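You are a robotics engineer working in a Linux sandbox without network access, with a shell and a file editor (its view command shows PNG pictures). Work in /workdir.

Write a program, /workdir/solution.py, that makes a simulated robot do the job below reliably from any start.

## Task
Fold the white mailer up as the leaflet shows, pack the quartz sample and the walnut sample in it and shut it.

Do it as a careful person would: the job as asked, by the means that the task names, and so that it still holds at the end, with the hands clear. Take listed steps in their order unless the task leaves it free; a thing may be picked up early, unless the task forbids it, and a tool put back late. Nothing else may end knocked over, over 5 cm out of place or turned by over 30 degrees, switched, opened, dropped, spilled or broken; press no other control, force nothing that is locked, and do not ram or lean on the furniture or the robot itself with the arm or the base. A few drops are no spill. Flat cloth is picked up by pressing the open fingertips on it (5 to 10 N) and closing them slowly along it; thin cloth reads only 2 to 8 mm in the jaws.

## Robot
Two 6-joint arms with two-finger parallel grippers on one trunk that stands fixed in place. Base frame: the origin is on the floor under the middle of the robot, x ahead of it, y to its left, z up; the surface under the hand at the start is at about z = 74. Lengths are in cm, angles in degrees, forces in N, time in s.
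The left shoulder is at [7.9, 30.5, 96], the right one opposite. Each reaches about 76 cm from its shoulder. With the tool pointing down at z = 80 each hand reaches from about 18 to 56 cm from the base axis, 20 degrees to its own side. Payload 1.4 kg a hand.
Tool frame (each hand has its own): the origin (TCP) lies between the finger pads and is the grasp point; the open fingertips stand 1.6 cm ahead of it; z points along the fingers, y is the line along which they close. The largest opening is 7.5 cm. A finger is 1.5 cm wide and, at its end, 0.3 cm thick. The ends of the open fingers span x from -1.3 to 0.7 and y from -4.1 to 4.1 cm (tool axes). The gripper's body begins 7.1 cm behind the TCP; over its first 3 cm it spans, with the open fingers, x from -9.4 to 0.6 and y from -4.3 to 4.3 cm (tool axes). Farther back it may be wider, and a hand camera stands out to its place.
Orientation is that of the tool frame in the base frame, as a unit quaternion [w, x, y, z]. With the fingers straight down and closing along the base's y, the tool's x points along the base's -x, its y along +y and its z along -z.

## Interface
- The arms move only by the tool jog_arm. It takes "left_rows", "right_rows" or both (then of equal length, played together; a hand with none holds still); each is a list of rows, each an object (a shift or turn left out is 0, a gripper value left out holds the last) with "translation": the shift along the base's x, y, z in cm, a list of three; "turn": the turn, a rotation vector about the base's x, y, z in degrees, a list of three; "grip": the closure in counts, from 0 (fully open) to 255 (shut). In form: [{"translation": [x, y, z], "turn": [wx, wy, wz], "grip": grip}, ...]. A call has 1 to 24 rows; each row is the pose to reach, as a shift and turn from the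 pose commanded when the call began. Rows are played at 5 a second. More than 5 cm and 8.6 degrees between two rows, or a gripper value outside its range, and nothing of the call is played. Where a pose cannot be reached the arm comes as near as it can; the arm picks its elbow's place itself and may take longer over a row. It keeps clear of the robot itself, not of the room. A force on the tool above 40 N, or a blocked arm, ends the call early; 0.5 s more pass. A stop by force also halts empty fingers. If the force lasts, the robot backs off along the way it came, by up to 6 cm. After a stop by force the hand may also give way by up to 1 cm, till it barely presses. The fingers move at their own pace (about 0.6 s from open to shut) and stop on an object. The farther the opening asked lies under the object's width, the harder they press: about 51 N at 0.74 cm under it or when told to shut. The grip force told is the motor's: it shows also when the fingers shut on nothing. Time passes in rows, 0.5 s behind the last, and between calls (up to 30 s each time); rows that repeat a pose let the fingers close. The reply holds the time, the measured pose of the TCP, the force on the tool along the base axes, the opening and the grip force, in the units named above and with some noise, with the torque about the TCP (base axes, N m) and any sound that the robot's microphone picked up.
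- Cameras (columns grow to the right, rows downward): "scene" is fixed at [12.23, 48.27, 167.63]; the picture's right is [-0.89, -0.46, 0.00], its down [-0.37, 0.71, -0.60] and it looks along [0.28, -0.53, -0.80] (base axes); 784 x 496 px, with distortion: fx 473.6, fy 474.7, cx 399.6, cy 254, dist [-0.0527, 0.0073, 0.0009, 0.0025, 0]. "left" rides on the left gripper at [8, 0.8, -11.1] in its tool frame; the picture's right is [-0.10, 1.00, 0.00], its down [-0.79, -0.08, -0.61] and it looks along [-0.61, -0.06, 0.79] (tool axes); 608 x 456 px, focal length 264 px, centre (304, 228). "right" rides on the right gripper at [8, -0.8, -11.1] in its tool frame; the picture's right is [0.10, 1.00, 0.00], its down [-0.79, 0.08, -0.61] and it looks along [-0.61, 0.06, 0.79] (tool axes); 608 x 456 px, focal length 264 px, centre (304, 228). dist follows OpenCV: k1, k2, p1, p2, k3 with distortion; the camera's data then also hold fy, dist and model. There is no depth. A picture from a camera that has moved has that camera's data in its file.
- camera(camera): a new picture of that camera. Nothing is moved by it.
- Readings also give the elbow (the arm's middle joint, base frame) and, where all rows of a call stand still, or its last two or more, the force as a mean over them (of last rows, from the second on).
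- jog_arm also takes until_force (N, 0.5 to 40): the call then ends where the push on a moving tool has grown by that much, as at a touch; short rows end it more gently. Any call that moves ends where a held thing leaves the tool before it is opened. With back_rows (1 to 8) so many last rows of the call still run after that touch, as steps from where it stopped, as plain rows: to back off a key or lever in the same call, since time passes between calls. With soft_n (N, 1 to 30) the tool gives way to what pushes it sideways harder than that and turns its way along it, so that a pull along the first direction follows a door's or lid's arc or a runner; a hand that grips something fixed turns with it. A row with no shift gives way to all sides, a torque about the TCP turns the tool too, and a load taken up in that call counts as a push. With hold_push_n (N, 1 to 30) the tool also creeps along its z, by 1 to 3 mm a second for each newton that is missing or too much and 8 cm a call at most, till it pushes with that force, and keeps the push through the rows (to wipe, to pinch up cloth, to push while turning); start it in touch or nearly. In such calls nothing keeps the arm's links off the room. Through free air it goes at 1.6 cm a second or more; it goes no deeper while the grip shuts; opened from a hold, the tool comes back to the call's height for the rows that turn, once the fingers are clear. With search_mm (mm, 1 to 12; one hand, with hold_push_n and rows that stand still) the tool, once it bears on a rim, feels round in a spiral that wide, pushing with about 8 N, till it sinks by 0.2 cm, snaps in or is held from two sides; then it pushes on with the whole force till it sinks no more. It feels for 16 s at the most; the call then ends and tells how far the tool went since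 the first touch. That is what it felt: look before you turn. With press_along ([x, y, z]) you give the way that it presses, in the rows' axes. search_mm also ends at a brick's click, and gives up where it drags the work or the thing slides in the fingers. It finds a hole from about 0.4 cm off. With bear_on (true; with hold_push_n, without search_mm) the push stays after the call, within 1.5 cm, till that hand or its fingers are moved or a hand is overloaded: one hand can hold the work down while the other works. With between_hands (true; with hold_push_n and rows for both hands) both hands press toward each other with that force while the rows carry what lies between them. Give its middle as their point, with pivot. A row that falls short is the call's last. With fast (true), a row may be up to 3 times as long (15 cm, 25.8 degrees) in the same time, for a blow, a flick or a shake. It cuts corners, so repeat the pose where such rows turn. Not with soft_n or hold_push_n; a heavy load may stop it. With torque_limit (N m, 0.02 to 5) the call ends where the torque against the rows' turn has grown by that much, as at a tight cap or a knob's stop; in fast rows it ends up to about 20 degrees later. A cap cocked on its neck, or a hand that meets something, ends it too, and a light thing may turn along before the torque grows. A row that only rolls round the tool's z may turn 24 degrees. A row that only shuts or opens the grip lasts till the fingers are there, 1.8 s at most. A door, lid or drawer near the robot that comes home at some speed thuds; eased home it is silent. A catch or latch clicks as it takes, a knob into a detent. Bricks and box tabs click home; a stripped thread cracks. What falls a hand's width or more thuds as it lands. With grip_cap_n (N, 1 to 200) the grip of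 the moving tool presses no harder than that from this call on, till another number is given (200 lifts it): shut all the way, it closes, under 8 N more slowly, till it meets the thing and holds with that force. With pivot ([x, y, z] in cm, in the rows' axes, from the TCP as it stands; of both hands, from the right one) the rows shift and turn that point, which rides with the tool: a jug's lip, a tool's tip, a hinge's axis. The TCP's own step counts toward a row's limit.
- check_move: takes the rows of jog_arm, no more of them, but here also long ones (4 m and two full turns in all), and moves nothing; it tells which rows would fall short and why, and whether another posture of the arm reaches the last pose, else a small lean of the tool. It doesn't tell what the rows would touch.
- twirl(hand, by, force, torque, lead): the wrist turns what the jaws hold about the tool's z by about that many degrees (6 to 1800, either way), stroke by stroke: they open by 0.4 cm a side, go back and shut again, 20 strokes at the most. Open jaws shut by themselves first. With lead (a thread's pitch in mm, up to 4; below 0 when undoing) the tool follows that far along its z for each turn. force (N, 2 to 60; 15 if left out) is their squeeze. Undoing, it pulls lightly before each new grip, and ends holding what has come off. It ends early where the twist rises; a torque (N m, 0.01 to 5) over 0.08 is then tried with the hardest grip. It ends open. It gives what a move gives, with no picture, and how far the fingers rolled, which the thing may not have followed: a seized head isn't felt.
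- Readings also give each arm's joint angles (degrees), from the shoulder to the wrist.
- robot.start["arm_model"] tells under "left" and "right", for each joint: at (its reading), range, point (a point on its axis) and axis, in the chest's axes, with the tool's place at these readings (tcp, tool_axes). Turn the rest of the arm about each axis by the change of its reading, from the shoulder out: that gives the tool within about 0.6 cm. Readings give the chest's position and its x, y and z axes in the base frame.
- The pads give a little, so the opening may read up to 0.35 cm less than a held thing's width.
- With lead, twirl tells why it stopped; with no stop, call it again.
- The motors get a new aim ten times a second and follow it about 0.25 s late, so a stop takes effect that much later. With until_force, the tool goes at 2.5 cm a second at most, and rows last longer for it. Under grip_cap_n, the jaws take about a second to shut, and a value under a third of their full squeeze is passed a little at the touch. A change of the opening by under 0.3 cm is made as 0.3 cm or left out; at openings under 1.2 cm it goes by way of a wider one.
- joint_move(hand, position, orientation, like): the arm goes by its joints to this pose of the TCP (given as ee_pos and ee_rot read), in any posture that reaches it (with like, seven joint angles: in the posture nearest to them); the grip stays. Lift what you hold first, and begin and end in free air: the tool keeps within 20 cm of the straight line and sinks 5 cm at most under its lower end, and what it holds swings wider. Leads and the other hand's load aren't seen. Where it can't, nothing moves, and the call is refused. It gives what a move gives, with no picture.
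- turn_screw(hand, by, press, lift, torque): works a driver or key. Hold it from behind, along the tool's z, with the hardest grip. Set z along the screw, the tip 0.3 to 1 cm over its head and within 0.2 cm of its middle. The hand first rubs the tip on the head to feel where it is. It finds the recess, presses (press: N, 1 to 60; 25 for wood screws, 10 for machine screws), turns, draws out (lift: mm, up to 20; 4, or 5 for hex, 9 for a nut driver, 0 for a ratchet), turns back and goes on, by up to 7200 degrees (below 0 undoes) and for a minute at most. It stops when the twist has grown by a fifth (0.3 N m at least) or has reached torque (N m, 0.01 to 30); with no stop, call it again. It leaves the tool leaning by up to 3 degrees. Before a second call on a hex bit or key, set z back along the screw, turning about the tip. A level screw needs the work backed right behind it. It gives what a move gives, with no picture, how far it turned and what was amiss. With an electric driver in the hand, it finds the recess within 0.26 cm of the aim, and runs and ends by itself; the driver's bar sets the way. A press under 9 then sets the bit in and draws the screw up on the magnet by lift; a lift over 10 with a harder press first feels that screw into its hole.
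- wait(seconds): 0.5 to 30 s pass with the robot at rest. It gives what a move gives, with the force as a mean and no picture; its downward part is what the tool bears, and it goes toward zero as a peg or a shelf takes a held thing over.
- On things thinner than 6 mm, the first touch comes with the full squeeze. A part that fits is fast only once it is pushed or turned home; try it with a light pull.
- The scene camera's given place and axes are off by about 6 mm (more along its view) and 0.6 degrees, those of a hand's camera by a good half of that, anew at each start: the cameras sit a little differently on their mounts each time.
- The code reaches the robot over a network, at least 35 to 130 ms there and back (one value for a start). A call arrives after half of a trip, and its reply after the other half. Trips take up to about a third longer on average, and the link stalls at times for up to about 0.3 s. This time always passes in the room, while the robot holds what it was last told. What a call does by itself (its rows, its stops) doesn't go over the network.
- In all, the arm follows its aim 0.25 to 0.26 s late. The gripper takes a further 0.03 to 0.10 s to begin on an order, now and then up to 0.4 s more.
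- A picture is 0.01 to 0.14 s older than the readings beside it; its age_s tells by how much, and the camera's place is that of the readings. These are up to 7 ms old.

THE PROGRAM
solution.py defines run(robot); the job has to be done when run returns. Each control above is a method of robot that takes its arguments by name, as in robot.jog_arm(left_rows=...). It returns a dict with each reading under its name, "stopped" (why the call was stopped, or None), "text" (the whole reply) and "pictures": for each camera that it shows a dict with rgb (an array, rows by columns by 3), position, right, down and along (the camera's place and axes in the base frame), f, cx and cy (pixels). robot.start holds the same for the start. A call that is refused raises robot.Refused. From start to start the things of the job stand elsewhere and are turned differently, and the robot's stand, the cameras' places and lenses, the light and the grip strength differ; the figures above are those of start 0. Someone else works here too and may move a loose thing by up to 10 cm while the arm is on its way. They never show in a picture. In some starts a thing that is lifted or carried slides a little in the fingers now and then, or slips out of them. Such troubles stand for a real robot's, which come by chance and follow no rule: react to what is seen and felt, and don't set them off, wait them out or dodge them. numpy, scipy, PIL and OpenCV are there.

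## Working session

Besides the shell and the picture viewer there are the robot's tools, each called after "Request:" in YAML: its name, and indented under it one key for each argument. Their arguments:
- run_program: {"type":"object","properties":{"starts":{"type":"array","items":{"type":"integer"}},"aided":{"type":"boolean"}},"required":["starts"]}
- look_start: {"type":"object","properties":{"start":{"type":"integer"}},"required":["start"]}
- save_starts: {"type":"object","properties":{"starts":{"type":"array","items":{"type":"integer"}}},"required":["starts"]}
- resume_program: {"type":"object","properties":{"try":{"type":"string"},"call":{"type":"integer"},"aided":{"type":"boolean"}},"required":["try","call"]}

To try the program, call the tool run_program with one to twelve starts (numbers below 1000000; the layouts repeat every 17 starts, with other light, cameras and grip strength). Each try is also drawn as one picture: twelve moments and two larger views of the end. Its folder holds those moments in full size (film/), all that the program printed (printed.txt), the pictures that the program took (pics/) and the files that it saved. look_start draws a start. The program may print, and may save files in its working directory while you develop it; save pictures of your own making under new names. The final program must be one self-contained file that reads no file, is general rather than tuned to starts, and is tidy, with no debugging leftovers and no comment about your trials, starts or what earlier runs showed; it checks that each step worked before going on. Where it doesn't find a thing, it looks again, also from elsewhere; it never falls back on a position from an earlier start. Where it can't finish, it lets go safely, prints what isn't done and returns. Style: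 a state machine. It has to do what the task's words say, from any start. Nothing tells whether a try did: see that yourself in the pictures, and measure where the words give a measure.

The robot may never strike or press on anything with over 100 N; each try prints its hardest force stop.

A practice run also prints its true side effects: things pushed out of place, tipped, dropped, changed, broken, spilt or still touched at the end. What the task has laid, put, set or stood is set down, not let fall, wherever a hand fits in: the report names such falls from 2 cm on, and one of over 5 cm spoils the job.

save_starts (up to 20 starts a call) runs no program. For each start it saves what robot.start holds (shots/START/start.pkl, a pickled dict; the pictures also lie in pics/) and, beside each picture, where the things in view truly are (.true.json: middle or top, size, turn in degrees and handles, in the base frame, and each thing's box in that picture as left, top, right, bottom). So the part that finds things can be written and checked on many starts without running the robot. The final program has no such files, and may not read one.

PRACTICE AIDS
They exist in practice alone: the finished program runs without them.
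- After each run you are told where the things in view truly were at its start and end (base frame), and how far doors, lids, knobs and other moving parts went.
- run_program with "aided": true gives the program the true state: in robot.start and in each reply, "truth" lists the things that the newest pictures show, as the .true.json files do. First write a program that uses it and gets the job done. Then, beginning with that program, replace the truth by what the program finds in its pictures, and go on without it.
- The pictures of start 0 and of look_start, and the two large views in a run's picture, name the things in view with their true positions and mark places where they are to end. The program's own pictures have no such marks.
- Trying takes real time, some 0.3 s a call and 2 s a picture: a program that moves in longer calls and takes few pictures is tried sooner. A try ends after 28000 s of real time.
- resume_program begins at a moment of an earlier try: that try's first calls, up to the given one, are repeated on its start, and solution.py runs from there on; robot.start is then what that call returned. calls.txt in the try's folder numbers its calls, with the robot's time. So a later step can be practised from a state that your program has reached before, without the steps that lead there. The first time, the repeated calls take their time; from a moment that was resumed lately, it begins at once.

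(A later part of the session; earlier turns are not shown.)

View /workdir/pics/a.png

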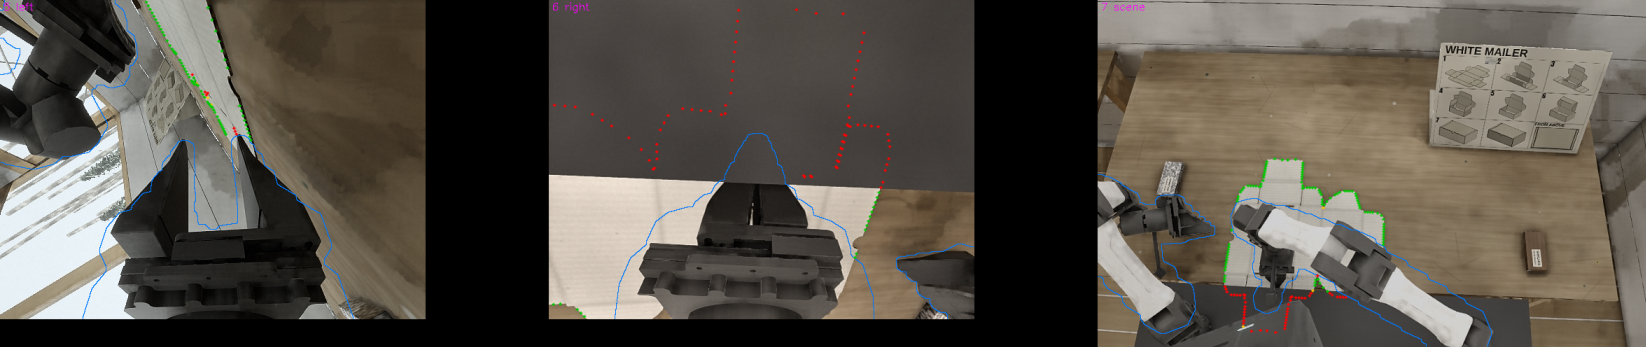

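```bash
cd /workdir; wc -l src/*; cat b.sh r.sh o.sh
```

```text
    97 src/10_geo.py
   107 src/20_arm.py
   144 src/30_mailer.py
   245 src/40_see.py
   137 src/42_find.py
    76 src/45_room.py
   116 src/50_rig.py
   279 src/60_job.py
    47 src/61_slide.py
   126 src/62_samples.py
    69 src/65_drag.py
   192 src/70_walls.py
   194 src/75_sides.py
   165 src/80_lid.py
    85 src/85_run.py
  2079 total
#!/bin/bash
# b.sh experiment [statefile]
cd /workdir; cat src/[1-8]*.py dev/dbg2.py dev/aid2.py $2 dev/$1.py > solution.py; python -c "exec(open('solution.py').read())"
#!/bin/bash
# r.sh RUN n FROM [extra python] : builds the dev job to resume at the state before program call n+1
cd /workdir; python dev/mkstate.py $1 $2 && echo "FROM='$3'; $4" >> /tmp/state.txt && cat /tmp/hook.py >> /tmp/state.txt; ./b.sh c18 /tmp/state.txt
#!/bin/bash
cd /workdir; n=${1:-$(ls -d runs/* | tail -1 | cut -c6-8)}; for d in runs/${n}_*; do echo "== $d"; grep '\*\|^   !\|FAIL' $d/out.txt | grep -v "heard': 'click, click'" | cut -c1-210; done; date
```

```bash
cd /workdir; cat src/10_geo.py src/20_arm.py src/30_mailer.py
```

```text
import collections
import itertools
import math
import re

import cv2
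import numpy as np

# ------------------------------------------------------------------ geometry
# Poses are 4 x 4 matrices; lengths are in cm, angles in degrees.

BENCH = 74.0
X, Y, Z = np.eye(3)


def unit(v):
    v = np.asarray(v, float)
    return v / np.linalg.norm(v)


def cos_sin(angle):
    return math.cos(math.radians(angle)), math.sin(math.radians(angle))


def heading(angle):
    return np.array([*cos_sin(angle), 0.0])


def wrap(angle):
    return (angle + 180) % 360 - 180


def rotation(vector):
    return cv2.Rodrigues(np.radians(np.asarray(vector, float)))[0]


def rotation_vector(matrix):
    return np.degrees(cv2.Rodrigues(np.ascontiguousarray(matrix[:3, :3]))[0].ravel())


def pose(place=(0, 0, 0), axes=None):
    result = np.eye(4)
    result[:3, 3] = place
    if axes is not None:
        result[:3, :3] = axes
    return result


def shifted(six):
    """The pose of a shift (first three numbers) and a rotation vector (last three)."""
    return pose(six[:3], rotation(six[3:]))


def turned(axis, point, angle):
    axes = rotation(np.asarray(axis, float) * angle)
    return pose(point - axes @ point, axes)


def inverse(frame):
    return pose(-frame[:3, :3].T @ frame[:3, 3], frame[:3, :3].T)


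def carry(frame, points):
    return np.asarray(points, float) @ frame[:3, :3].T + frame[:3, 3]


def axes_from(z, x):
    z = unit(z)
    x = unit(np.asarray(x, float) - z * np.dot(x, z))
    return np.column_stack([x, np.cross(z, x), z])


def apart(a, b):
    """Distance and angle between two poses."""
    return np.linalg.norm(a[:3, 3] - b[:3, 3]), np.linalg.norm(rotation_vector(b[:3, :3] @ a[:3, :3].T))


def between(a, b, share):
    turn = rotation_vector(b[:3, :3] @ a[:3, :3].T)
    return pose(a[:3, 3] + share * (b[:3, 3] - a[:3, 3]), rotation(share * turn) @ a[:3, :3])


def twist(axis, point):
    """The motion of one degree about an axis, as velocity at the origin and spin."""
    return np.radians(np.concatenate([np.cross(point, axis), axis]))


def free_twists(frame):
    """The motions of one cm along, and one degree about, each axis of a frame."""
    axes = frame[:3, :3].T
    return [np.concatenate([a, np.zeros(3)]) for a in axes] + [twist(a, frame[:3, 3]) for a in axes]


def yaw_of(frame):
    return math.degrees(math.atan2(frame[1, 0], frame[0, 0]))


# ------------------------------------------------------------------ the arms

HANDS = ('left', 'right')
OWN_SIDE = {'left': 1, 'right': -1}
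SHOULDER = {hand: pose((6, 30 * side, 96)) for hand, side in OWN_SIDE.items()}
LINKS = np.array([(0, 0, 0), (2.0, 0, 0), (0, 0, 26.4), (0, 0, 25.23), (0, 0, 7.4), (0, 0, 0)])
JOINT_AXES = (Z, Y, Y, Y, -X, Z)
WRIST = np.array([-4.45, 0.0, -16.6])
JOINT_LOW = np.array([-148, -88, 10, -74.2, -88, -118])
JOINT_HIGH = np.array([148, 118, 161, 101.8, 88, 118])
BENT_ELBOW = 36
TIP = np.array([0, 0, 1.6])
HOME_JOINTS = np.array([0, 27.7, 88.4, 64, 0, 0])


def other(hand):
    return HANDS[1 - HANDS.index(hand)]


def link_frames(shoulder, joints):
    """The frame of each link, and last that of the tool."""
    frames = [shoulder]
    for link, axis, angle in zip(LINKS, JOINT_AXES, joints):
        frames.append(frames[-1] @ pose(link, rotation(axis * angle)))
    return frames[1:] + [frames[-1] @ pose(-WRIST)]


def solve_joints(shoulder, tool):
    """The joint angles for a pose of the tool; the elbow is straight where that is too far."""
    tool = inverse(shoulder) @ tool
    wrist = carry(tool, WRIST)
    yaw = math.atan2(wrist[1], wrist[0])
    axes = rotation(-Z * math.degrees(yaw)) @ tool[:3, :3]
    side = math.asin(max(-1.0, min(1.0, axes[1, 2])))
    pitch = math.atan2(axes[0, 2], axes[2, 2]) % (2 * math.pi)
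    across = np.array([math.cos(pitch), 0, -math.sin(pitch)])
    roll = math.atan2(-across @ axes[:, 1], across @ axes[:, 0])
    upper, fore, last = LINKS[2:5, 2]
    out = math.hypot(wrist[0], wrist[1]) - LINKS[1, 0] - last * math.sin(pitch)
    up = wrist[2] - last * math.cos(pitch)
    bend = math.acos(max(-1.0, min(1.0, (out ** 2 + up ** 2 - upper ** 2 - fore ** 2) / (2 * upper * fore))))
    lift = math.atan2(out, up) - math.atan2(fore * math.sin(bend), upper + fore * math.cos(bend))
    return np.degrees([yaw, lift, bend, pitch - lift - bend, side, roll])


def joint_margin(joints):
    return float(min((joints - JOINT_LOW).min(), (JOINT_HIGH - joints).min()))


def sag(joints):
    """How far the arm's weight bends each joint beyond what its motor reads."""
    upper, fore, pitch = np.radians(np.cumsum(joints[1:4]))
    wrist = 1.8 * math.sin(pitch)
    elbow = wrist + 5.2 * math.sin(fore)
    sideways = math.cos(pitch) * math.sin(math.radians(joints[4]))
    return np.array([0, 0.038 * (elbow + 8.2 * math.sin(upper)), 0.03 * elbow, 0.3 * wrist, 0.37 * sideways, 0])


def make_balls():
    """Balls that together make up an arm: link (6 is the tool), finger's side or 0, middle and radius."""
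    finger = [(0, 0.15, 1.15, 0.5), (-0.1, 0.25, 0.3, 0.65), (-1.2, 0.25, 0.1, 0.55), (-0.1, 0.4, -1.0, 0.8),
              (-1.4, 0.4, -1.0, 0.7), (-2.6, 0.4, -1.2, 0.6), (-0.3, 0.6, -2.6, 1.0), (-2.1, 0.6, -2.6, 0.9),
              (-3.9, 0.6, -2.7, 0.9), (-0.6, 1.0, -4.5, 1.3), (-3.2, 1.0, -4.5, 1.3), (-5.8, 1.0, -4.6, 1.2),
              (-0.3, 1.5, -6.0, 1.4), (-3.0, 1.3, -6.3, 1.4), (-5.5, 1.3, -6.3, 1.4), (-8.0, 1.3, -6.3, 1.4)]
    balls = [(6, side, x, side * y, z, r) for side in (1, -1) for x, y, z, r in finger]
    balls += [(6, 0, x, y, -8.4, 1.6) for x in (-8, -5.6, -3.2, -0.8) for y in (-3, -1, 1, 3)]
    balls += [(6, 0, -0.5, y, -6.9, 1.3) for y in (-3, -1, 1, 3)]
    balls += [(6, 0, -4.45, 0, z, 3.2) for z in (-12, -15, -18)]
    balls += [(6, 0, x, 0, -12.5, 1.0) for x in (0, 2, 4, 6)] + [(6, 0, 8.7, 0, -12.3, 2.2)]
    balls += [(3, 0, x, 0, z, 3.5) for x, z in ((-3, 7.4), (-6, 7.4), (0, 3.5), (-4.5, 2.5), (0, 0))]
    balls += [(2, 0, -5.5 + k * 0.8, 0, 4 * k, 4.0) for k in range(6)] + [(1, 0, 0, 0, z, 4.5) for z in range(2, 30, 5)]
    balls = np.array(balls)
    return balls[:, 0].astype(int), balls[:, 1], balls[:, 2:5], balls[:, 5]


BALL_LINK, BALL_SIDE, BALL_MIDDLE, BALL_RADIUS = make_balls()


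class Arm:
    """Where an arm truly is when it reads certain joint angles.

    Its errors are the offsets of the six readings, then the shift and the turn of its shoulder. In the
    middle of its reach the readings place the tool nearly right, whatever their offsets."""

    def __init__(self, hand, errors):
        self.offsets = errors[:6]
        self.shoulder = SHOULDER[hand] @ shifted(errors[6:] + (0, 0, 0, 0.13 * OWN_SIDE[hand], -0.77, 0))
        miss = self.tool(HOME_JOINTS) - link_frames(SHOULDER[hand], HOME_JOINTS)[6]
        self.shoulder[:3, 3] += 0.09 * Z - 0.86 * (miss[:3, 3] - errors[6:9])

    def frames(self, joints):
        return link_frames(self.shoulder, joints + self.offsets + sag(joints))

    def tool(self, joints):
        return self.frames(joints)[6]

    def joints(self, tool):
        true = solve_joints(self.shoulder, tool)
        return true - self.offsets - sag(true - self.offsets)

    def balls(self, joints, opening):
        """The middles of the arm's balls."""
        frames = np.array(self.frames(joints))[BALL_LINK]
        local = BALL_MIDDLE + np.outer(BALL_SIDE, Y) * opening / 2
        return np.einsum('nij,nj->ni', frames[:, :3, :3], local) + frames[:, :3, 3]


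# ------------------------------------------------------------------ the mailer
# Its frame: x to the right, y from the front wall to the lid, z up from the middle of the floor's thickness.

CARD = 0.3
FLOOR_X, FLOOR_Y = 9.85, 5.66
EAR_X, WING_X = 9.49, 8.75
WALL = 6.3
LID = 10.95
SIDES = {1: '+', -1: '-'}


def mirrored(points, sx, sy=1):
    return [(sx * x, sy * y) for x, y in points]


def both_halves(points):
    return points + mirrored(points, -1)[::-1]


def half_planes(outline):
    """The outward normal of each side of a convex outline, and how far along it that side lies."""
    out = np.cross(np.roll(outline, -1, 0) - outline, Z)
    out *= (np.sign(((outline - outline.mean(0)) * out).sum(1)) / np.linalg.norm(out, axis=1))[:, None]
    return out, (outline * out).sum(1)


class Panel:
    """A panel of the flat blank: the crease that joins it to its parent, its outline and its cut edges."""

    def __init__(self, parent, crease, outward, outline, cuts=()):
        self.parent = parent
        self.crease = np.array([*crease, 0.0])
        self.outward = np.array([*outward, 0.0])
        self.axis = np.cross(self.outward, Z)
        self.outline = np.array([(x, y, 0.0) for x, y in outline])
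        self.middle = self.outline.mean(0)
        self.normals, self.bounds = half_planes(self.outline)
        self.cuts = [np.array([(x, y, 0.0) for x, y in line]) for line in cuts]


def make_panels():
    ear = [(EAR_X, 5.98), (14.4, 5.98), (14.8, 6.4), (14.8, 10.2), (12.25, 11.62), (EAR_X, 11.8)]
    wing = [(WING_X, 12.15), (9.5, 12.2), (10.5, 12.65), (11.5, 13.3), (12.5, 14.4), (14.17, 16.9), (14.17, 20.45),
            (WING_X, 22.35)]
    tuck = both_halves([(8.3, 22.9), (8.3, 26.32), (7.98, 27.52), (7.1, 28.4), (5.9, 28.72)])
    panels = {
        'floor': Panel(None, (0, 0), (0, 1), both_halves([(FLOOR_X, -FLOOR_Y), (FLOOR_X, FLOOR_Y)]),
                       [mirrored([(9.0, 1.8), (9.0, 4.15)], sx, sy) for sx in SIDES for sy in SIDES]),
        'front': Panel('floor', (0, -FLOOR_Y), (0, -1), both_halves([(9.6, -FLOOR_Y), (9.6, -12.0)]),
                       [mirrored([(1.3, -12.0), (9.4, -12.0)], s) for s in SIDES]),
        'back': Panel('floor', (0, FLOOR_Y), (0, 1), both_halves([(9.6, FLOOR_Y), (9.6, 11.95)])),
        'lid': Panel('back', (0, 11.95), (0, 1), both_halves([(WING_X, 11.95), (WING_X, 22.9)])),
        'tuck': Panel('lid', (0, 22.9), (0, 1), tuck, [tuck]),
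    }
    for s, tag in SIDES.items():
        def strip(parent, x0, y0, x1, y1, more=()):
            edges = [[(x0, y0), (x1, y1)], *more]
            return Panel(parent, (s * x0, 0), (s, 0), mirrored([(x0, -y0), (x1, -y1), (x1, y1), (x0, y0)], s),
                         [mirrored(edge, s, sy) for edge in edges for sy in SIDES])

        def flap(parent, x, outline):
            return Panel(parent, (s * x, 0), (s, 0), outline, [outline])
        panels['front ear' + tag] = flap('front', EAR_X, mirrored(ear, s, -1))
        panels['back ear' + tag] = flap('back', EAR_X, mirrored(ear, s))
        panels['wing' + tag] = flap('lid', WING_X, mirrored(wing, s))
        panels['outer' + tag] = strip('floor', FLOOR_X, 5.84, 16.15, 5.84)
        panels['rim' + tag] = strip('outer' + tag, 16.15, 5.44, 16.82, 5.44)
        panels['inner' + tag] = strip('rim' + tag, 16.82, 5.44, 23.0, 5.12,
                                      ([(23.0, 0), (23.0, 1.6)], [(23.3, 2.3), (23.3, 3.7)]))
    return panels


PANELS = make_panels()
NAMES = list(PANELS)
HINGES = NAMES[1:]


def lineage(name):
    return [] if name is None else [name] + lineage(PANELS[name].parent)


CARRIES = np.array([[hinge in lineage(name) for hinge in HINGES] for name in NAMES], float)


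def edge_samples(spacing=0.7):
    """Points on the cut edges and creases: panel, place, way along, way out of the panel, parent across a crease."""
    samples = []
    for index, panel in enumerate(PANELS.values()):
        lines = [(a, b, -1) for cut in panel.cuts for a, b in zip(cut, cut[1:])]
        if panel.parent:
            ends = [p for p in panel.outline if abs((p - panel.crease) @ panel.outward) < 0.01]
            lines.append((*ends, NAMES.index(panel.parent)))
        for a, b, parent in lines:
            count = max(1, round(np.linalg.norm(b - a) / spacing) - 1)
            along = unit(b - a)
            out = np.cross(along, Z) * np.sign(np.cross(along, Z) @ (a - panel.middle))
            samples += [(index, a + (b - a) * (k + 1) / (count + 1), along, out, parent) for k in range(count)]
    return [np.array(column) for column in zip(*samples)]


EDGE_PANEL, EDGE_POINT, EDGE_ALONG, EDGE_OUT, EDGE_PARENT = edge_samples()


class Mailer:
    """Where the mailer lies and how far each crease is folded."""

    def __init__(self, frame, angles=None):
        self.frame = frame
        self.angles = {**dict.fromkeys(HINGES, 0.0), **(angles or {})}

    @classmethod
    def lying(cls, x, y, yaw, angles=None):
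        return cls(pose((x, y, BENCH + CARD / 2), rotation(Z * yaw)), angles)

    @property
    def centre(self):
        return self.frame[:3, 3]

    @property
    def yaw(self):
        return yaw_of(self.frame)

    def folded(self, angles):
        return Mailer(self.frame, {**self.angles, **angles})

    def level(self):
        return Mailer.lying(*self.centre[:2], self.yaw, self.angles)

    def moved(self, motion):
        """The mailer after a motion that is given in its own frame."""
        return Mailer(self.frame @ motion, self.angles)

    def frames(self):
        """For each panel the pose that carries it from the flat blank to where it is."""
        frames = {'floor': self.frame}
        for name in HINGES:
            panel = PANELS[name]
            frames[name] = frames[panel.parent] @ turned(panel.axis, panel.crease, self.angles[name])
        return frames

    def outlines(self):
        return {name: carry(frame, PANELS[name].outline) for name, frame in self.frames().items()}
```

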